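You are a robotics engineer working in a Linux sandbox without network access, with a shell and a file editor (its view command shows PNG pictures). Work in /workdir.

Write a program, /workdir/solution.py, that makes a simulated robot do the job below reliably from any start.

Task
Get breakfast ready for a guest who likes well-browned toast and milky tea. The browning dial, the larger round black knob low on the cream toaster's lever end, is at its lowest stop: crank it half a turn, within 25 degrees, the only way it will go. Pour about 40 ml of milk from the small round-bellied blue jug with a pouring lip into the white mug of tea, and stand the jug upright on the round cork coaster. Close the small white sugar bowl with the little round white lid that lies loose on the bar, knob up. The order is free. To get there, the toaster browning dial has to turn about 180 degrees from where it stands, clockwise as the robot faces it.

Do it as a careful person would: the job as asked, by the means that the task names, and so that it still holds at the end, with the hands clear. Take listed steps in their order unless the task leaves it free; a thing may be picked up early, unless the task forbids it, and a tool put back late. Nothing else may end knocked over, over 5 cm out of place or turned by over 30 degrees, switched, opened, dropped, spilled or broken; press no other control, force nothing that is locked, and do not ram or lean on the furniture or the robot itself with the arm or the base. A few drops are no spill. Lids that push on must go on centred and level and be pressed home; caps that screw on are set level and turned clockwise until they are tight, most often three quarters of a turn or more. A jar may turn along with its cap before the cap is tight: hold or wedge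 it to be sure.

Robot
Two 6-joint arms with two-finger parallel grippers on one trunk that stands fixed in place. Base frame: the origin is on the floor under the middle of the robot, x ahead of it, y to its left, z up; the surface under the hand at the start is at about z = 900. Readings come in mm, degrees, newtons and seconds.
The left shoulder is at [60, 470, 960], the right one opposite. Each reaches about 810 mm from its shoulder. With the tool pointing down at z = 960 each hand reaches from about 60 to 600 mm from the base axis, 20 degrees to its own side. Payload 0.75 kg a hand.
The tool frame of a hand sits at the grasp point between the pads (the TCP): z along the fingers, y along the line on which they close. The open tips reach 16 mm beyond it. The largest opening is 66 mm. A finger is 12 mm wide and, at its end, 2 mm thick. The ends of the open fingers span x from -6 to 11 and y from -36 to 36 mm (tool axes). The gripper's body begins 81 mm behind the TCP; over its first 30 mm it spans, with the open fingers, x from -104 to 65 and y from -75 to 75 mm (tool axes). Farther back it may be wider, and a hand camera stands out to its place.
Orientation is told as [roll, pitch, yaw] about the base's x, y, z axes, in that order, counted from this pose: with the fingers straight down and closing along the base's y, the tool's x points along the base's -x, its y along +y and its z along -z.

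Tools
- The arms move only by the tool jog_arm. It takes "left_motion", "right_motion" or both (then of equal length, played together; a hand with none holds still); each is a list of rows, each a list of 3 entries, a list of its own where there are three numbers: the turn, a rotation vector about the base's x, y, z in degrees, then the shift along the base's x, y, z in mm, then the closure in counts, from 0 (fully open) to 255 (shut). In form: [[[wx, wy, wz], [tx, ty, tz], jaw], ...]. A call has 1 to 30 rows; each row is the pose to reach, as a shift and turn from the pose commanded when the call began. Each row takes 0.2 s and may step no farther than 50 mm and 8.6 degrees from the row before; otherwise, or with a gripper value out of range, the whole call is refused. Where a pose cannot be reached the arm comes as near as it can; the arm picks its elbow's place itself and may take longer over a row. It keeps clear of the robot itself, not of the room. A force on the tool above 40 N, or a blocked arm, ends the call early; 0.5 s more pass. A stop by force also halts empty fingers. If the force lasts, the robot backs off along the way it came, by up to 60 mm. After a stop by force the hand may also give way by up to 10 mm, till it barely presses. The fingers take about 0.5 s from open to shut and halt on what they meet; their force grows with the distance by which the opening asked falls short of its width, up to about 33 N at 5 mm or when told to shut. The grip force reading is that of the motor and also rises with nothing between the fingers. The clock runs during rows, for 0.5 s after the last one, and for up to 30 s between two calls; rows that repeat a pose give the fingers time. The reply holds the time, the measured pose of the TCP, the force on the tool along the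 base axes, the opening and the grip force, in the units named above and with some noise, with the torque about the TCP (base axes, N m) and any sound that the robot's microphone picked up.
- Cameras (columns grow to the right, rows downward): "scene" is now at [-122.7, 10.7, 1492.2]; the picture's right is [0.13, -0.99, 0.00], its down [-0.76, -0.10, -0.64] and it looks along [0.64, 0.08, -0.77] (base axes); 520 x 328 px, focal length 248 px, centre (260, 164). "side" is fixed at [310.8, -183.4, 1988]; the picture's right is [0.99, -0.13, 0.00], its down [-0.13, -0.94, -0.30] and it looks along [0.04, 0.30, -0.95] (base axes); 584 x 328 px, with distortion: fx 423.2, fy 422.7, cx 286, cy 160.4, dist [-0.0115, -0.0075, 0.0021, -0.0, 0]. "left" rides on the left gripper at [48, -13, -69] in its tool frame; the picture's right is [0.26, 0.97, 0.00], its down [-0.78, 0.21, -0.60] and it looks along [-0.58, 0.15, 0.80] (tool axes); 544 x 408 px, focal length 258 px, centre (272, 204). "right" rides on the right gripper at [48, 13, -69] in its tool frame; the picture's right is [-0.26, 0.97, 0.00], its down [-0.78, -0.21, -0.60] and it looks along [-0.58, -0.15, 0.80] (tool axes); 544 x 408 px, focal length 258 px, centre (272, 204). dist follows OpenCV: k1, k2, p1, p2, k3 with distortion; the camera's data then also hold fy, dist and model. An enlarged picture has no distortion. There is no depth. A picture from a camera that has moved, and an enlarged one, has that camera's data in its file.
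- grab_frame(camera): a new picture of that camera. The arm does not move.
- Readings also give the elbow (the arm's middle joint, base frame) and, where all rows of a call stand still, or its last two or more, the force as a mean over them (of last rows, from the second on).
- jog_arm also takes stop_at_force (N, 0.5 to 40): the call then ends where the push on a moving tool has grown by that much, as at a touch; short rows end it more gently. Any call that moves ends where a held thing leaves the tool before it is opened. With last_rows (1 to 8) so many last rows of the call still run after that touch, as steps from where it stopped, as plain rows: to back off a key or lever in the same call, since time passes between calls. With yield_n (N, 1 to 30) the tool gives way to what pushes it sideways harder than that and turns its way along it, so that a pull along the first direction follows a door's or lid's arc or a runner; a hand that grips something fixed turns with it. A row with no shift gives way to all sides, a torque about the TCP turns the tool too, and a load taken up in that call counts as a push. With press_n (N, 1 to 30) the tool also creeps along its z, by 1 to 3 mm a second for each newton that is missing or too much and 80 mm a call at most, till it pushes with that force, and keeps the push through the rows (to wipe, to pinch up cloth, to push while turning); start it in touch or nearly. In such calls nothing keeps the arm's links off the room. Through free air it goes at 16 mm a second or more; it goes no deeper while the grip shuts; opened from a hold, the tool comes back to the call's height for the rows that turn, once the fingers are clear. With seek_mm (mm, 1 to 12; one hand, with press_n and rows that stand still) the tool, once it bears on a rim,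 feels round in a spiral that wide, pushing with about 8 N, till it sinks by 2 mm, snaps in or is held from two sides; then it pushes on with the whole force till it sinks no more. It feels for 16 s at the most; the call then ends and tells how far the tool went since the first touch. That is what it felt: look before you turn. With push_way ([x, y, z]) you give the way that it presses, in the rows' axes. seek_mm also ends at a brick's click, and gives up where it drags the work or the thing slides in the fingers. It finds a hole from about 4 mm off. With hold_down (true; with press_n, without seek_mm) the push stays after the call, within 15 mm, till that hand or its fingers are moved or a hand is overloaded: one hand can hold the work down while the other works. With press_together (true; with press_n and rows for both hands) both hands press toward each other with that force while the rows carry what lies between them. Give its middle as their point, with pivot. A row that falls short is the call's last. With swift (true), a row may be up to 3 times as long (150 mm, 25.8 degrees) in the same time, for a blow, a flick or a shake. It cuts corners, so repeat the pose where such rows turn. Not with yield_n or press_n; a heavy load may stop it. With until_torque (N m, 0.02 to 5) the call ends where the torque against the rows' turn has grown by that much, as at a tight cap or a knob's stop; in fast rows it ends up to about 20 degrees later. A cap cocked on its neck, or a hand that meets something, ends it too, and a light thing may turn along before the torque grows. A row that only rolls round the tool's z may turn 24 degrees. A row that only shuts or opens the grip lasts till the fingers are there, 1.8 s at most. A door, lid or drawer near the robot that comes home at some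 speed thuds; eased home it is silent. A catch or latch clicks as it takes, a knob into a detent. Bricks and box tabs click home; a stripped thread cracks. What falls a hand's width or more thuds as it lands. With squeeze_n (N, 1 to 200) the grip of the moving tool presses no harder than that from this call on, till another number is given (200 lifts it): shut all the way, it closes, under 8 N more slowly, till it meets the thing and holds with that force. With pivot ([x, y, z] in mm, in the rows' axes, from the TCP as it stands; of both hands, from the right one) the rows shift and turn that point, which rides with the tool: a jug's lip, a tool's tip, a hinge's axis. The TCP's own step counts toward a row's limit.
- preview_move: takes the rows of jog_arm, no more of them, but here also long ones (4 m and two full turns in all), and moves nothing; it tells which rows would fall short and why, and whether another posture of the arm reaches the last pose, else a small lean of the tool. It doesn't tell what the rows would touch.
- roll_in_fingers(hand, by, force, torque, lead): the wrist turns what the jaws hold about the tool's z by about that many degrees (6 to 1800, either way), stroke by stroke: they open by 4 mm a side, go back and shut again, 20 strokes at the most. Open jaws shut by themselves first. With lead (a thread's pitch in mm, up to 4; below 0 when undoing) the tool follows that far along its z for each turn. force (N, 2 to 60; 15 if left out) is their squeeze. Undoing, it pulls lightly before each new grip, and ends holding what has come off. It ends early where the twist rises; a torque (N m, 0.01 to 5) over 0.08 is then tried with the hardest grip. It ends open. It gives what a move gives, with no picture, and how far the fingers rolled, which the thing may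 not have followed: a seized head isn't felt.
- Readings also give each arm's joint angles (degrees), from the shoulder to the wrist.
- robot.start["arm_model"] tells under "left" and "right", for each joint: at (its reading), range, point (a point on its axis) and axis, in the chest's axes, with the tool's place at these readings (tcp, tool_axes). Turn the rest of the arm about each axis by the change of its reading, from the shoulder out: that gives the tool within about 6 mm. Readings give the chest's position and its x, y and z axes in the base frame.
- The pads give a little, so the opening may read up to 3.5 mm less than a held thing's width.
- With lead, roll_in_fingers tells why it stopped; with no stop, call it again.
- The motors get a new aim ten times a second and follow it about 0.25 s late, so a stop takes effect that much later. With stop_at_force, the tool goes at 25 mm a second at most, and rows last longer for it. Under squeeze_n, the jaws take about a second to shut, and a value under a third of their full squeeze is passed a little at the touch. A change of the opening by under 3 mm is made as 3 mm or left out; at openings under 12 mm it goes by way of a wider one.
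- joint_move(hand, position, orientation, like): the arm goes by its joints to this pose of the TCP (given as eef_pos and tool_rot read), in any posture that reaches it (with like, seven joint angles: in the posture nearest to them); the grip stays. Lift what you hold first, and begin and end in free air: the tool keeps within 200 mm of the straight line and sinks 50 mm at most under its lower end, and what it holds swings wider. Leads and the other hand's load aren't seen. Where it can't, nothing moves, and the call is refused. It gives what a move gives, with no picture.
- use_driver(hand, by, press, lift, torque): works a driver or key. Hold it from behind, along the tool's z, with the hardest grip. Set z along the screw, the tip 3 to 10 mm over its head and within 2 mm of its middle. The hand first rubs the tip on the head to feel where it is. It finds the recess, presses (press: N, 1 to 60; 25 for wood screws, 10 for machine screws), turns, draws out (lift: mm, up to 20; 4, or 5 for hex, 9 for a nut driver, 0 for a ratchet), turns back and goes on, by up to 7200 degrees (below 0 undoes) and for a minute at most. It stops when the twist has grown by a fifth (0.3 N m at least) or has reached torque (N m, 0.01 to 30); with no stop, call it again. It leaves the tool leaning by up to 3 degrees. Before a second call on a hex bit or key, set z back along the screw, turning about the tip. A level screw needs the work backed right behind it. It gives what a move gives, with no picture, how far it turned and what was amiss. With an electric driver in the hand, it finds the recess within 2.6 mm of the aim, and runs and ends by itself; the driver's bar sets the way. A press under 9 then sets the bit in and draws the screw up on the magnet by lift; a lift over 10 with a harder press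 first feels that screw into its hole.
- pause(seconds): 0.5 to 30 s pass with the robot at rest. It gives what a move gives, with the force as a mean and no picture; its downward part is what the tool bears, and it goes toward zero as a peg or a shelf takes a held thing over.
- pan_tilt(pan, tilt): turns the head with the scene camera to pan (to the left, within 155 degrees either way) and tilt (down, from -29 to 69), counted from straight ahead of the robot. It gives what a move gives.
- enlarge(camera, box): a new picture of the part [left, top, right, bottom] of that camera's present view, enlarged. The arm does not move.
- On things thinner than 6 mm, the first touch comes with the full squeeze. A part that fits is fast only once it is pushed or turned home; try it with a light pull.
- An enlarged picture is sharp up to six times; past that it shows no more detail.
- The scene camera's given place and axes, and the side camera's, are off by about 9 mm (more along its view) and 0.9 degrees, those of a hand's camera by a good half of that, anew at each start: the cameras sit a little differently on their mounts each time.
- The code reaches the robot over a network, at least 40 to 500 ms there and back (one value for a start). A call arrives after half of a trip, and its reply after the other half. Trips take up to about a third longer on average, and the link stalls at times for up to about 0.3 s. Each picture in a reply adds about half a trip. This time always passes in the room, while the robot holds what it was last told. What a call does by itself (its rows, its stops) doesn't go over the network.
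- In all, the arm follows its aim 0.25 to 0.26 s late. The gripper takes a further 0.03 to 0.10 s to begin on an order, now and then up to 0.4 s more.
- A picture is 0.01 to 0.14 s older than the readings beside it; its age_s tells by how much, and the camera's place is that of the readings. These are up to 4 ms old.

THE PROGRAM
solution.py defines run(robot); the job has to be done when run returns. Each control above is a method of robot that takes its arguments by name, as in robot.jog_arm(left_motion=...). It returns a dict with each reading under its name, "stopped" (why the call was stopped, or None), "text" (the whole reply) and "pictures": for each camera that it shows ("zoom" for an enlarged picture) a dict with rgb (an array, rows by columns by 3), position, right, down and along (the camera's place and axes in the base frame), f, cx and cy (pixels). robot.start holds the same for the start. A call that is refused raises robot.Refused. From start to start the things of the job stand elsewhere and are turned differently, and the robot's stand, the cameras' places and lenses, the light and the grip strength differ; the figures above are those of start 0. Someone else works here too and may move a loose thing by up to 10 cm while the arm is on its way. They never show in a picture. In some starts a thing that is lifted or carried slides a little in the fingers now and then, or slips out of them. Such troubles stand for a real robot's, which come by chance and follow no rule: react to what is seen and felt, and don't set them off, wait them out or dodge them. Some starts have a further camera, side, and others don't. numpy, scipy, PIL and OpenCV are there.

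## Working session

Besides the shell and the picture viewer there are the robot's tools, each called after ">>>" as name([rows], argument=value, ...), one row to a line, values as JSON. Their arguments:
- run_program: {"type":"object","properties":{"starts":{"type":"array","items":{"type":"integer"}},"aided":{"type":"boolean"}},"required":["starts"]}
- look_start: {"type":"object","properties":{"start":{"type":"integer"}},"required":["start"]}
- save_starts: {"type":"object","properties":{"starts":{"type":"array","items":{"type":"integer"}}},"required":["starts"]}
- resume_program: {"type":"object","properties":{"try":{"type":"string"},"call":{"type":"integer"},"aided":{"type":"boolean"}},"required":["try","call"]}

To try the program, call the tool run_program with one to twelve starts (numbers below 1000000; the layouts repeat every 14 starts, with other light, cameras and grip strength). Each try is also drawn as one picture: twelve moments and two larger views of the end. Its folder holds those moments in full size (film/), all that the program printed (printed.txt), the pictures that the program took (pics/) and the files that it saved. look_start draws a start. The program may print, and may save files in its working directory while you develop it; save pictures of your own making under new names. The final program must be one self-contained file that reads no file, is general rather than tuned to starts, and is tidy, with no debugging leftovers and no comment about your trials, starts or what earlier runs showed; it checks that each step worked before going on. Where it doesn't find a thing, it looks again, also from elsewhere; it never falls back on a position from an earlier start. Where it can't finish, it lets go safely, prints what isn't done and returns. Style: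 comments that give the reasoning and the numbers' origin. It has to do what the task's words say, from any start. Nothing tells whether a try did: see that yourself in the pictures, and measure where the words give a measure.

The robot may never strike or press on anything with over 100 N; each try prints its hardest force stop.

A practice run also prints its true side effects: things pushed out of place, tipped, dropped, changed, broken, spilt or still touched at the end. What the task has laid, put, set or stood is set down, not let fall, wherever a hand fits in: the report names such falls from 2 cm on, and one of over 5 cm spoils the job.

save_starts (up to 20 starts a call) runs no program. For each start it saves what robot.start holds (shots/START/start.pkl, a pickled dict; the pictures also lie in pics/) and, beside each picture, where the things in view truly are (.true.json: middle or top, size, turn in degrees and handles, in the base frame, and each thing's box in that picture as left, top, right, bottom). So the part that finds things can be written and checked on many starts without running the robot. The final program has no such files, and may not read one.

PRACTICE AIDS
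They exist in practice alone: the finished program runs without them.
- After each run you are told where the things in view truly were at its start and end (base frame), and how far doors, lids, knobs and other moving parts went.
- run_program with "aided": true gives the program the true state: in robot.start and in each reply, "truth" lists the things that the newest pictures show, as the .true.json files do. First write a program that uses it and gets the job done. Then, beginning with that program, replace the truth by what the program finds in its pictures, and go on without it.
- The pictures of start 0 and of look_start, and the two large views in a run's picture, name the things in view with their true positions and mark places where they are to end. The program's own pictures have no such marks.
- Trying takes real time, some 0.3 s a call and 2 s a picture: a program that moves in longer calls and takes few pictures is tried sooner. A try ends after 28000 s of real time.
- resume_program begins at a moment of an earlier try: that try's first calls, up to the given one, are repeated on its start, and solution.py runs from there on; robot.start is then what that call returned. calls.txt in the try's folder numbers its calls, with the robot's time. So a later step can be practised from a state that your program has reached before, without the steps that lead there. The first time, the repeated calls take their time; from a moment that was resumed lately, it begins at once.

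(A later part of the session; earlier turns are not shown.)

>>> run_program(starts=[39,17,200,201,202,203,204,205,206,207,208,209])

```text
start 39: the program ran to its end; ended at 499 s after 332 calls; force stops 0; side effects: none; picture: runs/024_start39/film.png
truly, at the start (base frame, mm): sugar bowl lid middle [460.0, -377.0, 918.0], turned -180.0 degrees; sugar bowl middle [349.0, -187.0, 932.0], turned -171.0 degrees; toaster browning dial middle [582.0, 200.0, 938.0], turned to 0.0 degrees (shut 0.0, open 250.0); milk jug middle [447.0, 49.0, 950.0], turned -60.0 degrees; mug middle [617.0, -101.0, 947.0], turned -129.0 degrees; coaster middle [437.0, 248.0, 903.0], turned 74.0 degrees; slice of bread middle [439.0, -580.0, 913.0]; side plate middle [440.0, -580.0, 910.0], turned -90.0 degrees; toaster cancel button middle [585.0, 260.0, 938.0], slid to -0.0 (shut 0.0, open 2.0); tealight middle [610.0, -660.0, 908.0], turned -90.0 degrees; teaspoon middle [665.0, -390.0, 907.0], turned -82.0 degrees
truly, at the end (base frame, mm): sugar bowl lid middle [351.0, -186.0, 976.0], turned -149.0 degrees; sugar bowl middle [350.0, -186.0, 932.0], turned -170.0 degrees; toaster browning dial middle [582.0, 199.0, 938.0], turned to 178.0 degrees (shut 0.0, open 250.0); milk jug middle [462.0, 248.0, 956.0], turned 0.0 degrees; mug middle [617.0, -101.0, 947.0], turned -129.0 degrees; coaster middle [437.0, 248.0, 903.0], turned 74.0 degrees; slice of bread middle [439.0, -580.0, 913.0]; side plate middle [440.0, -580.0, 910.0], turned -90.0 degrees
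truly, parts that move: toaster browning dial turns from 0 (shut) to 250 (open) degrees: 0 at the start, 0 to 178 on the way, 178 at the end; toaster cancel button slides from 0 (shut) to 2 (open) mm: -0 at the start, -0 to -0 on the way, -0 at the end; toaster lever slides from 0 (shut) to 76 (open) mm: -0 at the start, -0 to -0 on the way, -0 at the end; top bar drawer slides from 0 (shut) to 390 (open) mm: 0 at the start, 0 to 0 on the way, 0 at the end; dial turns from 0 (shut) to 355 (open) degrees: 0 at the start, 0 to 0 on the way, 0 at the end; middle bar drawer slides from 0 (shut) to 390 (open) mm: 0 at the start, 0 to 0 on the way, 0 at the end; kettle switch turns from 0 (shut) to 14 (open) degrees: 0 at the start, 0 to 0 on the way, 0 at the end; kettle lid turns from 0 (shut) to 82 (open) degrees: -0 at the start, -0 to -0 on the way, -0 at the end
98 take jug right [423.3  56.9] dip 45 aside -47
102 Trouble with the milk: the jug is not where it was.
114 take jug right [423.3  56.9] dip 45 aside -47
126 pour [  4.6 140.  -33. ]
218 poured 38.8 tilt 79.0
245 take jug left [406.7  -4.2] dip 45 aside -140
286 take lid right [ 436.3 -373.9] dip 60 aside -160
332 Done: dial turned 181 degrees, 39 ml poured, jug and lid in place.
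332 robot t 490 real 924 cpu 48

start 17: the program ran to its end; ended at 406 s after 322 calls; force stops 0; side effects: none; picture: runs/024_start17/film.png
truly, at the start (base frame, mm): sugar bowl lid middle [630.0, -250.0, 918.0], turned 73.0 degrees; sugar bowl middle [332.0, -162.0, 932.0], turned -64.0 degrees; toaster browning dial middle [582.0, 200.0, 938.0], turned to 0.0 degrees (shut 0.0, open 250.0); milk jug middle [503.0, 55.0, 950.0], turned 36.0 degrees; mug middle [482.0, -101.0, 947.0], turned 30.0 degrees; coaster middle [350.0, 302.0, 903.0], turned 152.0 degrees; slice of bread middle [439.0, -580.0, 913.0]; side plate middle [440.0, -580.0, 910.0], turned -90.0 degrees; tealight middle [610.0, -660.0, 908.0], turned -90.0 degrees
truly, at the end (base frame, mm): sugar bowl lid middle [331.0, -162.0, 976.0], turned 87.0 degrees; sugar bowl middle [332.0, -162.0, 932.0], turned -64.0 degrees; toaster browning dial middle [582.0, 200.0, 938.0], turned to 177.9 degrees (shut 0.0, open 250.0); milk jug middle [368.0, 307.0, 956.0], turned -4.0 degrees; mug middle [482.0, -101.0, 947.0], turned 30.0 degrees; coaster middle [351.0, 302.0, 903.0], turned 152.0 degrees; slice of bread middle [439.0, -580.0, 913.0]; side plate middle [440.0, -580.0, 910.0], turned -90.0 degrees
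truly, parts that move: toaster browning dial turns from 0 (shut) to 250 (open) degrees: 0 at the start, 0 to 177.9 on the way, 177.9 at the end; toaster cancel button slides from 0 (shut) to 2 (open) mm: -0 at the start, -0 to -0 on the way, -0 at the end; toaster lever slides from 0 (shut) to 76 (open) mm: -0 at the start, -0 to -0 on the way, -0 at the end; top bar drawer slides from 0 (shut) to 390 (open) mm: 0 at the start, 0 to 0 on the way, 0 at the end; dial turns from 0 (shut) to 355 (open) degrees: 0 at the start, 0 to 0 on the way, 0 at the end; middle bar drawer slides from 0 (shut) to 390 (open) mm: 0 at the start, 0 to 0 on the way, 0 at the end; kettle switch turns from 0 (shut) to 14 (open) degrees: 0 at the start, 0 to 0 on the way, 0 at the end; kettle lid turns from 0 (shut) to 82 (open) degrees: -0 at the start, -0 to -0 on the way, -0 at the end
83 take jug left [489.2  46.9] dip 45 aside 140
119 take jug right [359.   -1.3] dip 45 aside -47
133 pour [  0.9 130.    0. ]
183 poured 37.0 tilt 67.6
207 take jug left [360.6   2. ] dip 45 aside -140
252 take lid right [ 634.4 -250.8] dip 60 aside -160
259 Trouble with the lid: the lid is not where it was.
274 take lid right [ 628.6 -158.7] dip 50 aside -150
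322 Done: dial turned 181 degrees, 37 ml poured, jug and lid in place.
322 robot t 400 real 933 cpu 51

start 200: the program ran to its end; ended at 409 s after 331 calls; force stops 0; side effects: none; picture: runs/024_start200/film.png
truly, at the start (base frame, mm): sugar bowl lid middle [511.0, -360.0, 918.0], turned 115.0 degrees; sugar bowl middle [313.0, -361.0, 932.0], turned 25.0 degrees; toaster browning dial middle [532.0, 150.0, 938.0], turned to 0.0 degrees (shut 0.0, open 250.0); milk jug middle [428.0, -67.0, 950.0], turned -145.0 degrees; mug middle [677.0, -158.0, 947.0], turned -13.0 degrees; coaster middle [430.0, 264.0, 903.0], turned -59.0 degrees
truly, at the end (base frame, mm): sugar bowl lid middle [315.0, -361.0, 976.0], turned 125.0 degrees; sugar bowl middle [314.0, -361.0, 932.0], turned 25.0 degrees; toaster browning dial middle [532.0, 149.0, 938.0], turned to 179.1 degrees (shut 0.0, open 250.0); milk jug middle [441.0, 280.0, 956.0], turned 75.0 degrees; mug middle [677.0, -158.0, 947.0], turned -13.0 degrees; coaster middle [430.0, 263.0, 903.0], turned -58.0 degrees; slice of bread middle [389.0, -630.0, 913.0]; side plate middle [390.0, -630.0, 910.0], turned -90.0 degrees
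truly, parts that move: toaster browning dial turns from 0 (shut) to 250 (open) degrees: 0 at the start, 0 to 179.1 on the way, 179.1 at the end; toaster cancel button slides from 0 (shut) to 2 (open) mm: -0 at the start, -0 to -0 on the way, -0 at the end; toaster lever slides from 0 (shut) to 76 (open) mm: -0 at the start, -0 to -0 on the way, -0 at the end; top bar drawer slides from 0 (shut) to 390 (open) mm: 0 at the start, 0 to 0 on the way, 0 at the end; dial turns from 0 (shut) to 355 (open) degrees: 0 at the start, 0 to 0 on the way, 0 at the end; middle bar drawer slides from 0 (shut) to 390 (open) mm: 0 at the start, 0 to 0 on the way, 0 at the end; kettle switch turns from 0 (shut) to 14 (open) degrees: 0 at the start, 0 to 0 on the way, 0 at the end; kettle lid turns from 0 (shut) to 82 (open) degrees: -0 at the start, -0 to -0 on the way, -0 at the end
79 take jug right [437.2 -57.4] dip 45 aside 47
94 pour [  5. 280.  33.]
218 poured 40.6 tilt 70.0
241 take jug left [358.9 -79.3] dip 45 aside 0
284 take lid right [ 507.9 -360.4] dip 70 aside -170
331 Done: dial turned 180 degrees, 42 ml poured, jug and lid in place.
331 robot t 405 real 1107 cpu 43

start 201: the program ran to its end; ended at 398 s after 275 calls; force stops 0; side effects: none; picture: runs/024_start201/film.png
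truly, at the start (base frame, mm): sugar bowl lid middle [470.0, -245.0, 918.0], turned -132.0 degrees; sugar bowl middle [483.0, -42.0, 932.0], turned -87.0 degrees; toaster browning dial middle [532.0, 350.0, 938.0], turned to 0.0 degrees (shut 0.0, open 250.0); milk jug middle [414.0, 157.0, 950.0], turned -90.0 degrees; mug middle [554.0, 123.0, 947.0], turned 148.0 degrees; coaster middle [297.0, 430.0, 903.0], turned -116.0 degrees; slice of bread middle [389.0, -430.0, 913.0]; side plate middle [390.0, -430.0, 910.0], turned -90.0 degrees; tealight middle [560.0, -510.0, 908.0], turned -90.0 degrees; toaster cancel button middle [535.0, 410.0, 938.0], slid to -0.0 (shut 0.0, open 2.0); toaster lever middle [641.0, 380.0, 1026.0], slid to -0.0 (shut 0.0, open 76.0); toaster middle [672.0, 380.0, 995.0], turned -90.0 degrees; kitchen scale middle [550.0, -750.0, 909.0], turned -90.0 degrees
truly, at the end (base frame, mm): sugar bowl lid middle [485.0, -40.0, 976.0], turned -91.0 degrees; sugar bowl middle [485.0, -40.0, 932.0], turned -88.0 degrees; toaster browning dial middle [530.0, 351.0, 938.0], turned to 179.4 degrees (shut 0.0, open 250.0); milk jug middle [298.0, 448.0, 956.0], turned 91.0 degrees; mug middle [554.0, 123.0, 947.0], turned 148.0 degrees; coaster middle [297.0, 429.0, 903.0], turned -116.0 degrees; slice of bread middle [389.0, -430.0, 913.0]; side plate middle [390.0, -430.0, 910.0], turned -90.0 degrees; tealight middle [560.0, -510.0, 908.0], turned -90.0 degrees; toaster lever middle [639.0, 380.0, 1026.0], slid to -0.0 (shut 0.0, open 76.0); kitchen scale tare button middle [464.0, -805.0, 919.0], slid to -0.0 (shut 0.0, open 2.0)
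truly, parts that move: toaster browning dial turns from 0 (shut) to 250 (open) degrees: 0 at the start, 0 to 179.4 on the way, 179.4 at the end; toaster cancel button slides from 0 (shut) to 2 (open) mm: -0 at the start, -0 to -0 on the way, -0 at the end; toaster lever slides from 0 (shut) to 76 (open) mm: -0 at the start, -0 to -0 on the way, -0 at the end; kitchen scale tare button slides from 0 (shut) to 2 (open) mm: -0 at the start, -0 to -0 on the way, -0 at the end; top bar drawer slides from 0 (shut) to 390 (open) mm: 0 at the start, 0 to 0 on the way, 0 at the end; dial turns from 0 (shut) to 355 (open) degrees: 0 at the start, 0 to 0 on the way, 0 at the end; middle bar drawer slides from 0 (shut) to 390 (open) mm: 0 at the start, 0 to 0 on the way, 0 at the end; kettle switch turns from 0 (shut) to 14 (open) degrees: 0 at the start, 0 to 0 on the way, 0 at the end
76 take jug left [425.9 180.3] dip 45 aside -47
95 pour [  2.2  70.  -20. ]
203 poured 38.8 tilt 69.7
229 take lid right [ 472.8 -245.3] dip 50 aside 180
275 Done: dial turned 182 degrees, 39 ml poured, jug and lid in place.
275 robot t 391 real 1053 cpu 38

start 202: the program ran to its end; ended at 355 s after 270 calls; force stops 0; side effects: none; picture: runs/024_start202/film.png
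truly, at the start (base frame, mm): sugar bowl lid middle [450.0, -212.0, 918.0], turned 73.0 degrees; sugar bowl middle [436.0, -55.0, 932.0], turned 61.0 degrees; toaster browning dial middle [582.0, 350.0, 938.0], turned to 0.0 degrees (shut 0.0, open 250.0); milk jug middle [380.0, 186.0, 950.0], turned -125.0 degrees; mug middle [558.0, 75.0, 947.0], turned -178.0 degrees; coaster middle [356.0, 388.0, 903.0], turned -64.0 degrees; slice of bread middle [439.0, -430.0, 913.0]; side plate middle [440.0, -430.0, 910.0], turned -90.0 degrees; tealight middle [610.0, -510.0, 908.0], turned -90.0 degrees; toaster cancel button middle [585.0, 410.0, 938.0], slid to -0.0 (shut 0.0, open 2.0)
truly, at the end (base frame, mm): sugar bowl lid middle [437.0, -54.0, 976.0], turned 93.0 degrees; sugar bowl middle [436.0, -55.0, 932.0], turned 62.0 degrees; toaster browning dial middle [580.0, 351.0, 938.0], turned to 176.6 degrees (shut 0.0, open 250.0); milk jug middle [352.0, 407.0, 956.0], turned 105.0 degrees; mug middle [558.0, 75.0, 947.0], turned -177.0 degrees; coaster middle [356.0, 388.0, 903.0], turned -64.0 degrees; slice of bread middle [439.0, -430.0, 913.0]; side plate middle [440.0, -430.0, 910.0], turned -90.0 degrees; tealight middle [610.0, -510.0, 908.0], turned -90.0 degrees
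truly, parts that move: toaster browning dial turns from 0 (shut) to 250 (open) degrees: 0 at the start, 0 to 176.6 on the way, 176.6 at the end; toaster cancel button slides from 0 (shut) to 2 (open) mm: -0 at the start, -0 to -0 on the way, -0 at the end; toaster lever slides from 0 (shut) to 76 (open) mm: -0 at the start, -0 to -0 on the way, -0 at the end; top bar drawer slides from 0 (shut) to 390 (open) mm: 0 at the start, 0 to 0 on the way, 0 at the end; dial turns from 0 (shut) to 355 (open) degrees: 0 at the start, 0 to 0 on the way, 0 at the end; middle bar drawer slides from 0 (shut) to 390 (open) mm: 0 at the start, 0 to 0 on the way, 0 at the end; kettle lid turns from 0 (shut) to 82 (open) degrees: -0 at the start, -0 to -0 on the way, -0 at the end; kettle switch turns from 0 (shut) to 14 (open) degrees: 0 at the start, 0 to 0 on the way, 0 at the end
77 take jug left [386.8 196.7] dip 45 aside -47
92 pour [  2.8  60.  -20. ]
199 poured 37.9 tilt 67.7
225 take lid right [ 445.4 -210.1] dip 60 aside -150
270 Done: dial turned 180 degrees, 38 ml poured, jug and lid in place.
270 robot t 349 real 991 cpu 37

start 203: the program ran to its end; ended at 291 s after 226 calls; force stops 0; side effects: none; picture: runs/024_start203/film.png
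truly, at the start (base frame, mm): sugar bowl lid middle [446.0, -266.0, 918.0], turned -91.0 degrees; sugar bowl middle [373.0, -68.0, 932.0], turned 99.0 degrees; toaster browning dial middle [532.0, 350.0, 938.0], turned to 0.0 degrees (shut 0.0, open 250.0); milk jug middle [371.0, 85.0, 950.0], turned 40.0 degrees; mug middle [628.0, 154.0, 947.0], turned 50.0 degrees; coaster middle [438.0, 232.0, 903.0], turned 157.0 degrees; slice of bread middle [389.0, -430.0, 913.0]; side plate middle [390.0, -430.0, 910.0], turned -90.0 degrees; tealight middle [560.0, -510.0, 908.0], turned -90.0 degrees; toaster cancel button middle [535.0, 410.0, 938.0], slid to -0.0 (shut 0.0, open 2.0); toaster lever middle [641.0, 380.0, 1026.0], slid to -0.0 (shut 0.0, open 76.0); kitchen scale tare button middle [464.0, -805.0, 919.0], slid to -0.0 (shut 0.0, open 2.0); kitchen scale middle [550.0, -750.0, 909.0], turned -90.0 degrees
truly, at the end (base frame, mm): sugar bowl lid middle [373.0, -67.0, 976.0], turned -71.0 degrees; sugar bowl middle [373.0, -68.0, 932.0], turned 99.0 degrees; toaster browning dial middle [531.0, 350.0, 938.0], turned to 179.0 degrees (shut 0.0, open 250.0); milk jug middle [451.0, 248.0, 956.0], turned 61.0 degrees; mug middle [628.0, 154.0, 947.0], turned 50.0 degrees; coaster middle [438.0, 232.0, 903.0], turned 158.0 degrees; slice of bread middle [389.0, -430.0, 913.0]; side plate middle [390.0, -430.0, 910.0], turned -90.0 degrees; tealight middle [560.0, -510.0, 908.0], turned -90.0 degrees; toaster lever middle [641.0, 380.0, 1026.0], slid to -0.0 (shut 0.0, open 76.0); kitchen scale tare button middle [464.0, -805.0, 919.0], slid to -0.0 (shut 0.0, open 2.0)
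truly, parts that move: toaster browning dial turns from 0 (shut) to 250 (open) degrees: 0 at the start, 0 to 179 on the way, 179 at the end; toaster cancel button slides from 0 (shut) to 2 (open) mm: -0 at the start, -0 to -0 on the way, -0 at the end; toaster lever slides from 0 (shut) to 76 (open) mm: -0 at the start, -0 to -0 on the way, -0 at the end; kitchen scale tare button slides from 0 (shut) to 2 (open) mm: -0 at the start, -0 to -0 on the way, -0 at the end; top bar drawer slides from 0 (shut) to 390 (open) mm: 0 at the start, 0 to 0 on the way, 0 at the end; dial turns from 0 (shut) to 355 (open) degrees: 0 at the start, 0 to 0 on the way, 0 at the end; middle bar drawer slides from 0 (shut) to 390 (open) mm: 0 at the start, 0 to 0 on the way, 0 at the end; kettle switch turns from 0 (shut) to 14 (open) degrees: 0 at the start, 0 to 0 on the way, 0 at the end
78 take jug left [360.5  72.5] dip 45 aside 47
90 pour [  4. 240.  27.]
153 poured 39.7 tilt 70.5
177 take lid right [ 444.6 -266. ] dip 60 aside -150
226 Done: dial turned 178 degrees, 40 ml poured, jug and lid in place.
226 robot t 285 real 677 cpu 38

start 204: the program ran to its end; ended at 322 s after 272 calls; force stops 0; side effects: none; picture: runs/024_start204/film.png
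truly, at the start (base frame, mm): sugar bowl lid middle [397.0, -357.0, 918.0], turned 122.0 degrees; sugar bowl middle [455.0, -224.0, 932.0], turned -132.0 degrees; toaster browning dial middle [532.0, 250.0, 938.0], turned to 0.0 degrees (shut 0.0, open 250.0); milk jug middle [365.0, -60.0, 950.0], turned -107.0 degrees; mug middle [557.0, -43.0, 947.0], turned 161.0 degrees; coaster middle [344.0, 121.0, 903.0], turned 122.0 degrees; slice of bread middle [389.0, -530.0, 913.0]; side plate middle [390.0, -530.0, 910.0], turned -90.0 degrees; tealight middle [560.0, -610.0, 908.0], turned -90.0 degrees; toaster lever middle [641.0, 280.0, 1026.0], slid to -0.0 (shut 0.0, open 76.0); teaspoon middle [615.0, -340.0, 907.0], turned -82.0 degrees
truly, at the end (base frame, mm): sugar bowl lid middle [455.0, -223.0, 976.0], turned 132.0 degrees; sugar bowl middle [455.0, -224.0, 932.0], turned -132.0 degrees; toaster browning dial middle [532.0, 248.0, 938.0], turned to 176.4 degrees (shut 0.0, open 250.0); milk jug middle [329.0, 113.0, 956.0], turned -150.0 degrees; mug middle [557.0, -43.0, 947.0], turned 161.0 degrees; coaster middle [345.0, 122.0, 903.0], turned 122.0 degrees; slice of bread middle [389.0, -530.0, 913.0]; side plate middle [390.0, -530.0, 910.0], turned -90.0 degrees; tealight middle [560.0, -610.0, 908.0], turned -90.0 degrees; toaster cancel button middle [535.0, 308.0, 938.0], slid to -0.0 (shut 0.0, open 2.0)
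truly, parts that move: toaster browning dial turns from 0 (shut) to 250 (open) degrees: 0 at the start, 0 to 176.4 on the way, 176.4 at the end; toaster lever slides from 0 (shut) to 76 (open) mm: -0 at the start, -0 to -0 on the way, -0 at the end; toaster cancel button slides from 0 (shut) to 2 (open) mm: -0 at the start, -0 to -0 on the way, -0 at the end; top bar drawer slides from 0 (shut) to 390 (open) mm: 0 at the start, 0 to 0 on the way, 0 at the end; dial turns from 0 (shut) to 355 (open) degrees: 0 at the start, 0 to 0 on the way, 0 at the end; middle bar drawer slides from 0 (shut) to 390 (open) mm: 0 at the start, 0 to 0 on the way, 0 at the end; kettle switch turns from 0 (shut) to 14 (open) degrees: 0 at the start, 0 to 0 on the way, 0 at the end; kettle lid turns from 0 (shut) to 82 (open) degrees: -0 at the start, -0 to -0 on the way, -0 at the end
83 take jug right [369.9 -31. ] dip 35 aside 30
96 pour [  5. 300.  33.]
203 poured 43.3 tilt 76.2
228 take lid right [ 399.8 -343.5] dip 60 aside -160
272 Done: dial turned 180 degrees, 43 ml poured, jug and lid in place.
272 robot t 319 real 836 cpu 40

start 205: the program ran to its end; ended at 350 s after 265 calls; force stops 0; side effects: none; picture: runs/024_start205/film.png
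truly, at the start (base frame, mm): sugar bowl lid middle [447.0, -310.0, 918.0], turned -16.0 degrees; sugar bowl middle [307.0, -113.0, 932.0], turned -94.0 degrees; toaster browning dial middle [532.0, 250.0, 938.0], turned to 0.0 degrees (shut 0.0, open 250.0); milk jug middle [503.0, 52.0, 950.0], turned -130.0 degrees; mug middle [548.0, -130.0, 947.0], turned 31.0 degrees; coaster middle [289.0, 221.0, 903.0], turned -32.0 degrees; slice of bread middle [389.0, -530.0, 913.0]; side plate middle [390.0, -530.0, 910.0], turned -90.0 degrees; tealight middle [560.0, -610.0, 908.0], turned -90.0 degrees; teaspoon middle [615.0, -340.0, 907.0], turned -82.0 degrees; toaster cancel button middle [535.0, 310.0, 938.0], slid to -0.0 (shut 0.0, open 2.0); toaster lever middle [641.0, 280.0, 1026.0], slid to -0.0 (shut 0.0, open 76.0)
truly, at the end (base frame, mm): sugar bowl lid middle [308.0, -111.0, 976.0], turned 14.0 degrees; sugar bowl middle [308.0, -112.0, 932.0], turned -94.0 degrees; toaster browning dial middle [531.0, 250.0, 938.0], turned to 178.0 degrees (shut 0.0, open 250.0); milk jug middle [299.0, 234.0, 956.0], turned 60.0 degrees; mug middle [548.0, -130.0, 947.0], turned 31.0 degrees; coaster middle [288.0, 220.0, 903.0], turned -32.0 degrees; slice of bread middle [389.0, -530.0, 913.0]; side plate middle [390.0, -530.0, 910.0], turned -90.0 degrees; tealight middle [560.0, -610.0, 908.0], turned -90.0 degrees
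truly, parts that move: toaster browning dial turns from 0 (shut) to 250 (open) degrees: 0 at the start, 0 to 178 on the way, 178 at the end; toaster cancel button slides from 0 (shut) to 2 (open) mm: -0 at the start, -0 to -0 on the way, -0 at the end; toaster lever slides from 0 (shut) to 76 (open) mm: -0 at the start, -0 to -0 on the way, -0 at the end; top bar drawer slides from 0 (shut) to 390 (open) mm: 0 at the start, 0 to 0 on the way, 0 at the end; dial turns from 0 (shut) to 355 (open) degrees: 0 at the start, 0 to 0 on the way, 0 at the end; middle bar drawer slides from 0 (shut) to 390 (open) mm: 0 at the start, 0 to 0 on the way, 0 at the end; kettle switch turns from 0 (shut) to 14 (open) degrees: 0 at the start, 0 to 0 on the way, 0 at the end; kettle lid turns from 0 (shut) to 82 (open) degrees: -0 at the start, -0 to -0 on the way, -0 at the end
81 take jug right [514.7  71.8] dip 25 aside -22
103 pour [  1.3 120.  -10. ]
148 poured 40.6 tilt 67.2
176 take jug left [319.7   4.9] dip 45 aside -25
222 take lid right [ 438.9 -306.6] dip 70 aside -160
265 Done: dial turned 181 degrees, 41 ml poured, jug and lid in place.
265 robot t 343 real 864 cpu 42

start 206: the program ran to its end; ended at 298 s after 243 calls; force stops 0; side effects: none; picture: runs/024_start206/film.png
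truly, at the start (base frame, mm): sugar bowl lid middle [493.0, -131.0, 918.0], turned -80.0 degrees; sugar bowl middle [315.0, -133.0, 932.0], turned -152.0 degrees; toaster browning dial middle [532.0, 250.0, 938.0], turned to 0.0 degrees (shut 0.0, open 250.0); milk jug middle [324.0, 67.0, 950.0], turned 46.0 degrees; mug middle [582.0, 32.0, 947.0], turned -154.0 degrees; coaster middle [283.0, 348.0, 903.0], turned 116.0 degrees; slice of bread middle [389.0, -530.0, 913.0]; side plate middle [390.0, -530.0, 910.0], turned -90.0 degrees; toaster cancel button middle [535.0, 310.0, 938.0], slid to -0.0 (shut 0.0, open 2.0); tealight middle [560.0, -610.0, 908.0], turned -90.0 degrees; toaster lever middle [641.0, 280.0, 1026.0], slid to -0.0 (shut 0.0, open 76.0); teaspoon middle [615.0, -340.0, 907.0], turned -82.0 degrees; toaster middle [672.0, 280.0, 995.0], turned -90.0 degrees
truly, at the end (base frame, mm): sugar bowl lid middle [316.0, -132.0, 976.0], turned -70.0 degrees; sugar bowl middle [315.0, -133.0, 932.0], turned -152.0 degrees; toaster browning dial middle [532.0, 250.0, 938.0], turned to 177.4 degrees (shut 0.0, open 250.0); milk jug middle [300.0, 349.0, 956.0], turned 0.0 degrees; mug middle [582.0, 32.0, 947.0], turned -154.0 degrees; coaster middle [283.0, 348.0, 903.0], turned 116.0 degrees; slice of bread middle [389.0, -530.0, 913.0]; side plate middle [390.0, -530.0, 910.0], turned -90.0 degrees; tealight middle [560.0, -610.0, 908.0], turned -90.0 degrees
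truly, parts that move: toaster browning dial turns from 0 (shut) to 250 (open) degrees: 0 at the start, 0 to 177.4 on the way, 177.4 at the end; toaster cancel button slides from 0 (shut) to 2 (open) mm: -0 at the start, -0 to -0 on the way, -0 at the end; toaster lever slides from 0 (shut) to 76 (open) mm: -0 at the start, -0 to -0 on the way, -0 at the end; top bar drawer slides from 0 (shut) to 390 (open) mm: 0 at the start, 0 to 0 on the way, 0 at the end; dial turns from 0 (shut) to 355 (open) degrees: 0 at the start, 0 to 0 on the way, 0 at the end; middle bar drawer slides from 0 (shut) to 390 (open) mm: 0 at the start, 0 to 0 on the way, 0 at the end; kettle switch turns from 0 (shut) to 14 (open) degrees: 0 at the start, 0 to 0 on the way, 0 at the end; kettle lid turns from 0 (shut) to 82 (open) degrees: -0 at the start, -0 to -0 on the way, -0 at the end
81 take jug left [318.3  68. ] dip 45 aside 47
95 pour [  5.6 210.   33. ]
170 poured 37.0 tilt 70.2
197 take lid right [ 498.5 -116.1] dip 70 aside -140
243 Done: dial turned 179 degrees, 37 ml poured, jug and lid in place.
243 robot t 293 real 808 cpu 37

start 207: the program ran to its end; ended at 459 s after 378 calls; force stops 0; side effects: none; picture: runs/024_start207/film.png
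truly, at the start (base frame, mm): sugar bowl lid middle [460.0, -377.0, 918.0], turned -180.0 degrees; sugar bowl middle [349.0, -187.0, 932.0], turned -171.0 degrees; toaster browning dial middle [582.0, 200.0, 938.0], turned to 0.0 degrees (shut 0.0, open 250.0); milk jug middle [447.0, 49.0, 950.0], turned -60.0 degrees; mug middle [617.0, -101.0, 947.0], turned -129.0 degrees; coaster middle [437.0, 248.0, 903.0], turned 74.0 degrees; slice of bread middle [439.0, -580.0, 913.0]; side plate middle [440.0, -580.0, 910.0], turned -90.0 degrees; tealight middle [610.0, -660.0, 908.0], turned -90.0 degrees; teaspoon middle [665.0, -390.0, 907.0], turned -82.0 degrees
truly, at the end (base frame, mm): sugar bowl lid middle [349.0, -185.0, 976.0], turned -148.0 degrees; sugar bowl middle [350.0, -187.0, 932.0], turned -171.0 degrees; toaster browning dial middle [582.0, 198.0, 938.0], turned to 175.4 degrees (shut 0.0, open 250.0); milk jug middle [433.0, 265.0, 956.0], turned 122.0 degrees; mug middle [617.0, -101.0, 947.0], turned -129.0 degrees; coaster middle [437.0, 248.0, 903.0], turned 74.0 degrees; slice of bread middle [439.0, -580.0, 913.0]; side plate middle [440.0, -580.0, 910.0], turned -90.0 degrees
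truly, parts that move: toaster browning dial turns from 0 (shut) to 250 (open) degrees: 0 at the start, 0 to 175.4 on the way, 175.4 at the end; toaster cancel button slides from 0 (shut) to 2 (open) mm: -0 at the start, -0 to -0 on the way, -0 at the end; toaster lever slides from 0 (shut) to 76 (open) mm: -0 at the start, -0 to -0 on the way, -0 at the end; top bar drawer slides from 0 (shut) to 390 (open) mm: 0 at the start, 0 to 0 on the way, 0 at the end; dial turns from 0 (shut) to 355 (open) degrees: 0 at the start, 0 to 0 on the way, 0 at the end; middle bar drawer slides from 0 (shut) to 390 (open) mm: 0 at the start, 0 to 0 on the way, 0 at the end; kettle switch turns from 0 (shut) to 14 (open) degrees: 0 at the start, 0 to 0 on the way, 0 at the end; kettle lid turns from 0 (shut) to 82 (open) degrees: -0 at the start, -0 to -0 on the way, -0 at the end
84 take jug right [441.6  56.4] dip 45 aside -47
88 Trouble with the milk: the jug is not where it was.
100 take jug right [441.7  56.4] dip 45 aside -47
104 Trouble with the milk: the jug is not where it was.
116 take jug right [441.6  56.4] dip 35 aside -30
137 pour [  6.7 120.  -33. ]
229 poured 40.6 tilt 77.1
254 take jug left [401.6  -8.6] dip 45 aside -47
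290 take lid right [ 465.3 -393.4] dip 60 aside -160
332 take lid right [ 352.6 -198.4] dip 59 aside -132
378 Done: dial turned 180 degrees, 41 ml poured, jug and lid in place.
378 robot t 454 real 989 cpu 59

start 208: the program ran to its end; ended at 586 s after 348 calls; force stops 0; side effects: none; picture: runs/024_start208/film.png
truly, at the start (base frame, mm): sugar bowl lid middle [499.0, -306.0, 918.0], turned 171.0 degrees; sugar bowl middle [356.0, -158.0, 932.0], turned 49.0 degrees; toaster browning dial middle [532.0, 250.0, 938.0], turned to 0.0 degrees (shut 0.0, open 250.0); milk jug middle [479.0, 183.0, 950.0], turned -83.0 degrees; mug middle [555.0, -19.0, 947.0], turned 169.0 degrees; coaster middle [309.0, 135.0, 903.0], turned -46.0 degrees; slice of bread middle [389.0, -530.0, 913.0]; side plate middle [390.0, -530.0, 910.0], turned -90.0 degrees; tealight middle [560.0, -610.0, 908.0], turned -90.0 degrees; toaster lever middle [641.0, 280.0, 1026.0], slid to -0.0 (shut 0.0, open 76.0); teaspoon middle [615.0, -340.0, 907.0], turned -82.0 degrees
truly, at the end (base frame, mm): sugar bowl lid middle [356.0, -157.0, 976.0], turned -160.0 degrees; sugar bowl middle [356.0, -158.0, 932.0], turned 49.0 degrees; toaster browning dial middle [531.0, 251.0, 938.0], turned to 177.2 degrees (shut 0.0, open 250.0); milk jug middle [312.0, 119.0, 956.0], turned -87.0 degrees; mug middle [555.0, -19.0, 947.0], turned 169.0 degrees; coaster middle [310.0, 138.0, 903.0], turned -46.0 degrees; slice of bread middle [389.0, -530.0, 913.0]; side plate middle [390.0, -530.0, 910.0], turned -90.0 degrees; tealight middle [560.0, -610.0, 908.0], turned -90.0 degrees; toaster cancel button middle [535.0, 311.0, 938.0], slid to -0.0 (shut 0.0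, open 2.0)
truly, parts that move: toaster browning dial turns from 0 (shut) to 250 (open) degrees: 0 at the start, 0 to 177.2 on the way, 177.2 at the end; toaster lever slides from 0 (shut) to 76 (open) mm: -0 at the start, -0 to -0 on the way, -0 at the end; toaster cancel button slides from 0 (shut) to 2 (open) mm: -0 at the start, -0 to -0 on the way, -0 at the end; top bar drawer slides from 0 (shut) to 390 (open) mm: 0 at the start, 0 to 0 on the way, 0 at the end; dial turns from 0 (shut) to 355 (open) degrees: 0 at the start, 0 to 0 on the way, 0 at the end; middle bar drawer slides from 0 (shut) to 390 (open) mm: 0 at the start, 0 to 0 on the way, 0 at the end; kettle switch turns from 0 (shut) to 14 (open) degrees: 0 at the start, 0 to 0 on the way, 0 at the end; kettle lid turns from 0 (shut) to 82 (open) degrees: -0 at the start, -0 to -0 on the way, -0 at the end
17 take jug left [495.  218.5] dip 45 aside -47
118 take jug right [354.5 -39.5] dip 35 aside -30
137 pour [  8.1 130.  -33. ]
150 poured 0.0 tilt 48.0
175 take jug right [359.6 -38.5] dip 35 aside -30
197 pour [  7.4 130.  -33. ]
271 poured 38.8 tilt 72.9
299 take lid right [ 502.4 -303.5] dip 60 aside -160
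348 Done: dial turned 181 degrees, 39 ml poured, jug and lid in place.
348 robot t 575 real 1086 cpu 51

start 209: the program ran to its end; ended at 449 s after 346 calls; force stops 0; side effects: none; picture: runs/024_start209/film.png
truly, at the start (base frame, mm): sugar bowl lid middle [512.0, -333.0, 918.0], turned -68.0 degrees; sugar bowl middle [313.0, -274.0, 932.0], turned -117.0 degrees; toaster browning dial middle [532.0, 250.0, 938.0], turned to 0.0 degrees (shut 0.0, open 250.0); milk jug middle [300.0, 45.0, 950.0], turned 81.0 degrees; mug middle [434.0, -116.0, 947.0], turned -121.0 degrees; coaster middle [339.0, 271.0, 903.0], turned 88.0 degrees; slice of bread middle [389.0, -530.0, 913.0]; side plate middle [390.0, -530.0, 910.0], turned -90.0 degrees; tealight middle [560.0, -610.0, 908.0], turned -90.0 degrees; toaster lever middle [641.0, 280.0, 1026.0], slid to -0.0 (shut 0.0, open 76.0); teaspoon middle [615.0, -340.0, 907.0], turned -82.0 degrees
truly, at the end (base frame, mm): sugar bowl lid middle [313.0, -273.0, 976.0], turned -44.0 degrees; sugar bowl middle [313.0, -274.0, 932.0], turned -116.0 degrees; toaster browning dial middle [532.0, 249.0, 938.0], turned to 182.4 degrees (shut 0.0, open 250.0); milk jug middle [366.0, 272.0, 956.0], turned 2.0 degrees; mug middle [434.0, -116.0, 947.0], turned -121.0 degrees; coaster middle [340.0, 268.0, 903.0], turned 89.0 degrees; slice of bread middle [389.0, -530.0, 913.0]; side plate middle [390.0, -530.0, 910.0], turned -90.0 degrees; tealight middle [560.0, -610.0, 908.0], turned -90.0 degrees
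truly, parts that move: toaster browning dial turns from 0 (shut) to 250 (open) degrees: 0 at the start, 0 to 182.4 on the way, 182.4 at the end; toaster lever slides from 0 (shut) to 76 (open) mm: -0 at the start, -0 to -0 on the way, -0 at the end; toaster cancel button slides from 0 (shut) to 2 (open) mm: -0 at the start, -0 to -0 on the way, -0 at the end; top bar drawer slides from 0 (shut) to 390 (open) mm: 0 at the start, 0 to 0 on the way, 0 at the end; dial turns from 0 (shut) to 355 (open) degrees: 0 at the start, 0 to 0 on the way, 0 at the end; middle bar drawer slides from 0 (shut) to 390 (open) mm: 0 at the start, 0 to 0 on the way, 0 at the end; kettle switch turns from 0 (shut) to 14 (open) degrees: 0 at the start, 0 to 0 on the way, 0 at the end; kettle lid turns from 0 (shut) to 82 (open) degrees: -0 at the start, -0 to -0 on the way, -0 at the end
86 take jug left [269.6  31.1] dip 45 aside 47
101 pour [  4.9 200.   33. ]
185 poured 18.1 tilt 69.7
214 take jug left [322.5 268. ] dip 45 aside 47
230 pour [  4.6 200.   33. ]
276 poured 39.7 tilt 74.3
302 take lid right [ 466.  -314.5] dip 70 aside -160
346 Done: dial turned 184 degrees, 40 ml poured, jug and lid in place.
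346 robot t 444 real 999 cpu 48
```

```bash
cd /workdir/runs; awk '$1>=98 && $1<=125' 024_start39/detail.txt | grep -v "head identify\|update"; echo; awk '$1>=84 && $1<=136' 024_start207/detail.txt | grep -v "head identify\|update"; echo;  awk '$1>=290 && $1<=378' 024_start207/detail.txt | grep -v "head identify"
```

```text
98   fit MUG head confirm q0.70 s1.00 z0.6 [ 5.7 -0.8 -4.8  0.3  0.2 -0. ]
98   tea 68.25
98 measure True 68.25 ml 0.0 tilt 48.0
98 >> take jug right [423.3  56.9] dip 45 aside -47
101 travel right [-0.   0.4 -2.2 -0.3  0.   0.1] clear 67.0
102   fit JUG hand sight q0.45 s0.79 z1.7 [ 21.8   8.  -10.6  -1.7  -2.7   0.5]
102 >> Trouble with the milk: the jug is not where it was.
105 travel right [-1.2 -0.7 -0.4  0.   0.1 -0.3] clear 297.0
114   fit MUG head confirm q0.70 s1.00 z0.6 [ 5.8 -0.8 -4.9  0.3  0.2 -0. ]
114   tea 68.25
114 measure True 68.25 ml 0.0 tilt 48.0
114 >> take jug right [423.3  56.9] dip 45 aside -47
117 travel right [ 0.   1.9 -2.7  0.2 -0.1  0.3] clear 66.0
118   fit JUG hand sight q0.51 s0.79 z2.3 [ 22.1   7.  -15.3  -2.9  -3.5   4.2]
119 settle [ 0.3 -0.2  1. ] [-0.1 -0.4  0. ]
120   fit JUG hand sight q0.64 s0.75 z2.0 [-4.   2.4  2.5 -0.3 -1.   1.6]
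121 settle [ 1.1  1.4 -0.7] [-0.1 -0.1  0.1]
122   fit JUG hand sight q0.67 s0.40 z0.8 [ 0.2  1.4  1.  -0.2 -0.   0. ]
122 settle [ 0.5  0.1 -1. ] [ 0.1 -0.2 -0. ]
123 set_jaw 255 59.1
124   fit JUG hand in_fingers q0.88 s0.36 z1.2 [ 2.3 -0.1  0.7 -1.2 -0.6 -0.2]

84   fit MUG head confirm q0.70 s1.00 z1.7 [-20.6   2.7  16.7  -0.2   0.3   0. ]
84   tea 68.0
84 measure True 68.0 ml 0.0 tilt 48.0
84 >> take jug right [441.6  56.4] dip 45 aside -47
87 travel right [ 0.4  0.9 -3.1 -0.1  0.   0. ] clear 66.0
88   fit JUG hand sight q0.40 s0.71 z1.4 [  2.6   7.7 -16.8  -1.5  -0.9   0.9]
88 >> Trouble with the milk: the jug is not where it was.
91 travel right [-1.  -2.  -1.1 -0.2  0.4 -0.4] clear 296.0
100   fit MUG head confirm q0.70 s1.00 z1.7 [-20.7   2.7  16.7  -0.2   0.3  -0. ]
100   tea 68.0
100 measure True 68.0 ml 0.0 tilt 48.0
100 >> take jug right [441.7  56.4] dip 45 aside -47
103 travel right [-0.7  1.6  1.2  0.4 -0.4  0.3] clear 70.0
104   fit JUG hand sight q0.37 s0.67 z1.2 [  1.    5.8 -14.8  -1.6  -0.9   1. ]
104 >> Trouble with the milk: the jug is not where it was.
107 travel right [-0.6 -0.2  0.1  0.   0.   0. ] clear 297.0
116   fit MUG head confirm q0.70 s1.00 z1.7 [-20.6   2.7  16.7  -0.2   0.3   0. ]
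116   tea 68.0
116 measure True 68.0 ml 0.0 tilt 48.0
116 >> take jug right [441.6  56.4] dip 35 aside -30
119 travel right [-0.2  1.2 -1.2  0.1  0.2  0.1] clear 60.0
120   fit JUG hand sight q0.92 s0.43 z2.9 [ -3.3   0.7 -31.5  -5.5  -4.4   3.1]
123 settle [-0.5  0.2 -1.2] [-0.4 -0.3  0.5]
124   fit JUG hand sight q0.89 s0.67 z1.3 [-0.1 -0.6  3.3 -0.5 -0.2 -0.6]
127 settle [-0.8  0.9 -0.8] [-0.2  0.1  0.2]
128   fit JUG hand sight q0.94 s0.39 z0.3 [-0.6 -0.1  0.3 -0.   0.   0.1]
133 settle [ 1.9  2.5 -2.1] [ 0.3 -0.7 -0.1]
134 set_jaw 255 58.5
135   fit JUG hand in_fingers q0.92 s0.29 z0.8 [ 1.   1.1  0.7  0.2  0.1 -0.1]

290   fit MUG head confirm q0.69 s1.00 z1.7 [-20.8   2.7  16.9  -0.3  -0.1  -0. ]
290   tea 79.25
290 measure True 68.0 ml 40.6 tilt 77.1
290 plan right (60, 20, 50)
290 >> take lid right [ 465.3 -393.4] dip 60 aside -160
293 travel right [-0.4  1.5 -2.2  0.1  0.   0.6] clear 103.0
294   fit LID hand sight q0.75 s0.96 z1.8 [ 1.7  6.8  5.4  0.3 -1.1 -0. ]
296 settle [ 0.3  0.2 -0.4] [-0.2 -0.2  0. ]
297   fit LID hand sight q0.79 s1.00 z0.9 [ 1.2  2.7  0.7 -0.3  0.1  0.1]
298 settle [ 0.4  0.3 -0.2] [ 0.2  0.4 -0.3]
299   fit LID hand sight q0.96 s0.96 z0.7 [ 0.5  0.9 -0.3 -0.3  0.1  0. ]
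301 settle [-0.6  0.4 -0.2] [ 0.6  0.4 -0.2]
302 set_jaw 255 18.5
303   fit LID hand in_fingers q0.96 s0.75 z0.9 [ 0.2  1.3  0.8 -0.3 -0.2  0.1]
305   fit LID hand in_fingers q0.99 s0.76 z0.1 [ 0.   0.   0.  -0.1 -0.1  0. ]
305 grip vs plan [-1.6 -0.7 -0.2  1.1 -0.4 -0.9]
307 travel right [-0.5  0.1 -0.2 -0.3  0.1 -0. ] clear 34.0
308 travel right [-0.9  0.2  0.5 -0.1 -0.1  0.1] clear 19.0
309   fit LID hand in_fingers q0.90 s0.74 z0.1 [-0.1 -0.1  0.1 -0.2  0.2 -0. ]
310   fit BOWL hand sight q0.77 s0.48 z1.0 [ 0.3  1.4  3.7 -0.3 -0.3 -0.1]
312   fit LID hand in_fingers q0.99 s0.76 z0.1 [ 0.1  0.2 -0.1  0.1 -0.2  0. ]
314   fit BOWL head confirm q0.80 s0.74 z1.5 [-11.7   4.5  15.2  -0.2   0.8  -0. ]
315   fit BOWL hand sight q0.91 s0.21 z0.3 [ 0.7  0.9 -0.1 -0.  -0.  -0.1]
316 settle [ 0.6 -0.1 -0.3] [-0.4 -0.1 -0.1]
318 touch_down [ 0.5  1.7 -1.7  0.4 -0.4  0.3]
319 set_jaw 100 40.6
321 set_jaw 0 66.0
324 travel right [-1.2 -1.1 -0.3 -0.2  0.2 -0.2] clear 297.0
330 update ('mug', True, array([632.5, -97.7, 900. ])) ('jug', True, array([446.1, 243.5, 906. ])) ('sugar bowl', True, array([ 353.2, -200.3,  900. ])) ('toaster', True, array([589.7, 191.1, 900. ])) ('lid', True, array([ 353.2, -200.3,  958. ])) ('coaster', True, array([443.9, 242.7, 900. ]))
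332   fit LID head <genexpr> q0.80 s1.00 z0.8 [-4.1  3.3  8.  -0.   1.3 -0. ]
332   fit LID head <genexpr> q0.47 s1.00 z0.6 [-6.6  2.1  3.9  0.2  0.3 -0. ]
332   fit LID head <genexpr> q0.45 s1.00 z0.6 [-2.1 -3.1  1.4  0.9 -0.4 -0. ]
332   fit LID head <genexpr> q0.35 s1.00 z0.9 [ 4.  -2.4 -5.1  2.4  1.  -0. ]
332   fit LID head <genexpr> q0.42 s1.00 z0.6 [-1.2  0.4 -0.1  0.7  1.5 -0. ]
332   fit LID head <genexpr> q0.38 s1.00 z1.1 [ 2.5  2.7 -3.1 -1.1  2.5 -0. ]
332   fit LID head <genexpr> q0.29 s1.00 z0.8 [ 5.   1.8 -3.2 -0.7  1.4  0. ]
332   fit LID head <genexpr> q0.41 s1.00 z0.9 [ 2.4  3.3 -3.9 -1.9  0.4  0. ]
332   fit LID head <genexpr> q0.42 s1.00 z0.9 [-3.8  4.1 -0.9 -0.3 -0.8 -0. ]
332   fit BOWL head lack q0.72 s0.47 z0.3 [-2.   0.6  1.6  0.1 -0.1  0. ]
332 plan right (60, 50, 50)
332 >> take lid right [ 352.6 -198.4] dip 59 aside -132
335 travel right [-0.7  2.  -1.9  0.2  0.1  0.6] clear 103.0
336   fit LID hand sight q0.80 s0.86 z1.1 [ 0.6 -2.7 -2.8  0.6 -1.3 -0. ]
337 settle [-0.5 -0.5 -0.7] [-0.4  0.1 -0.1]
338   fit LID hand sight q0.83 s1.00 z0.5 [-0.2  1.  -1.2 -0.4 -0.2  0. ]
342 settle [ 1.   1.6 -2.1] [ 0.1 -0.8  0.3]
343   fit LID hand sight q0.90 s0.99 z1.0 [ 1.6  2.3 -2.3 -0.3  0.3 -0. ]
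344 settle [ 0.2 -0.3 -0.2] [ 0. -0. -0.]
345 set_jaw 255 18.5
346   fit LID hand in_fingers q0.88 s0.69 z0.5 [ 0.9 -0.  -0.5 -0.1 -0.  -0. ]
348   fit LID hand in_fingers q0.95 s0.69 z0.1 [-0.  -0.  -0.   0.2 -0.1 -0. ]
348 grip vs plan [ 0.2 -0.6  0.5  1.2 -1.2 -0.8]
350 travel right [ 1.5 -1.5 -0.6  0.1  0.2 -0.1] clear 18.0
351   fit LID hand in_fingers q0.87 s0.68 z0.1 [-0.1 -0.1  0.   0.   0.1 -0. ]
352   fit BOWL hand sight q0.80 s0.49 z1.2 [ 0.9  0.4  2.6 -0.3 -0.6  0. ]
354   fit LID hand in_fingers q0.93 s0.69 z0.1 [ 0.1  0.2 -0.   0.  -0.1  0. ]
356   fit BOWL head confirm q0.80 s0.74 z1.5 [-11.2   4.5  14.8  -0.2   0.7   0. ]
357   fit BOWL hand sight q0.78 s0.13 z0.4 [ 0.2  1.1  0.5  0.   0.  -0.1]
358 settle [ 0.2 -0.9  0.2] [-0.1  0.1 -0. ]
360 touch_down [ 0.4  2.4 -0.3  0.7 -0.5  0.1]
361 set_jaw 100 40.3
363 set_jaw 0 66.0
366 travel right [-0.6 -1.3  0.3 -0.3  0.4 -0.2] clear 297.0
372 update ('mug', True, array([632.5, -97.7, 900. ])) ('jug', True, array([446.2, 243.6, 906. ])) ('sugar bowl', True, array([ 353.8, -199.7,  900. ])) ('toaster', True, array([589.7, 191.1, 900. ])) ('lid', True, array([ 353.8, -199.7,  958. ])) ('coaster', True, array([443.9, 242.7, 900. ]))
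374   fit LID head <genexpr> q0.80 s1.00 z0.8 [-4.8  3.6  7.9 -0.2  1.2 -0. ]
374   fit LID head <genexpr> q0.51 s1.00 z0.8 [-9.9  3.3  7.3 -0.1 -0.2  0. ]
374   fit LID head <genexpr> q0.44 s1.00 z0.7 [-4.4 -2.2  3.1  0.9 -0.2 -0. ]
374   fit LID head <genexpr> q0.43 s1.00 z0.9 [-1.6 -3.4  5.   1.   0.5 -0. ]
374   fit LID head <genexpr> q0.39 s1.00 z0.6 [ 0.6 -0.1 -2.5  0.7  1.7 -0. ]
374   fit LID head <genexpr> q0.33 s1.00 z0.6 [ 2.   1.8 -0.7 -0.3  1.3 -0. ]
374   fit LID head <genexpr> q0.27 s1.00 z0.8 [ 3.   3.7  1.  -0.6  1.   0. ]
374   fit LID head <genexpr> q0.39 s1.00 z1.0 [ 1.4  3.5 -3.1 -2.   0.8  0. ]
374   fit LID head <genexpr> q0.56 s1.00 z2.8 [-13.1   6.4  17.   -5.6  -5.4  -0. ]
374   fit BOWL head lack q0.71 s0.47 z0.5 [-4.2  1.4  4.9  0.2 -0.1 -0. ]
376   fit MUG head confirm q0.70 s1.00 z1.7 [-20.8   2.7  16.9  -0.3  -0.1  -0. ]
376   tea 79.25
376 measure True 68.0 ml 40.6 tilt 77.1
378   fit LID head <genexpr> q0.80 s1.00 z0.8 [-4.8  3.5  7.8 -0.2  1.3 -0. ]
378   fit LID head <genexpr> q0.51 s1.00 z0.8 [-9.   2.8  6.1 -0.3  0.   0. ]
378   fit LID head <genexpr> q0.44 s1.00 z0.7 [-4.6 -2.1  3.3  0.9 -0.2 -0. ]
378   fit LID head <genexpr> q0.43 s1.00 z0.9 [-1.7 -3.4  5.1  0.9  0.6 -0. ]
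378   fit LID head <genexpr> q0.39 s1.00 z0.6 [ 0.8 -0.1 -2.8  0.7  1.6 -0. ]
378   fit LID head <genexpr> q0.32 s1.00 z0.6 [ 2.2  1.7 -1.1 -0.3  1.5 -0. ]
378   fit LID head <genexpr> q0.29 s1.00 z0.7 [ 3.6  2.5  0.7 -0.5  0.3 -0. ]
378   fit LID head <genexpr> q0.38 s1.00 z0.9 [-0.1  3.9 -1.3 -1.7  0.7  0. ]
378   fit LID head <genexpr> q0.50 s1.00 z2.7 [-13.6   6.6  17.4  -5.1  -5.2  -0. ]
378   fit BOWL head lack q0.71 s0.47 z0.5 [-4.2  1.3  4.9  0.2 -0.1 -0. ]
378 >> Done: dial turned 180 degrees, 41 ml poured, jug and lid in place.
378 >> robot t 454 real 989 cpu 59
```

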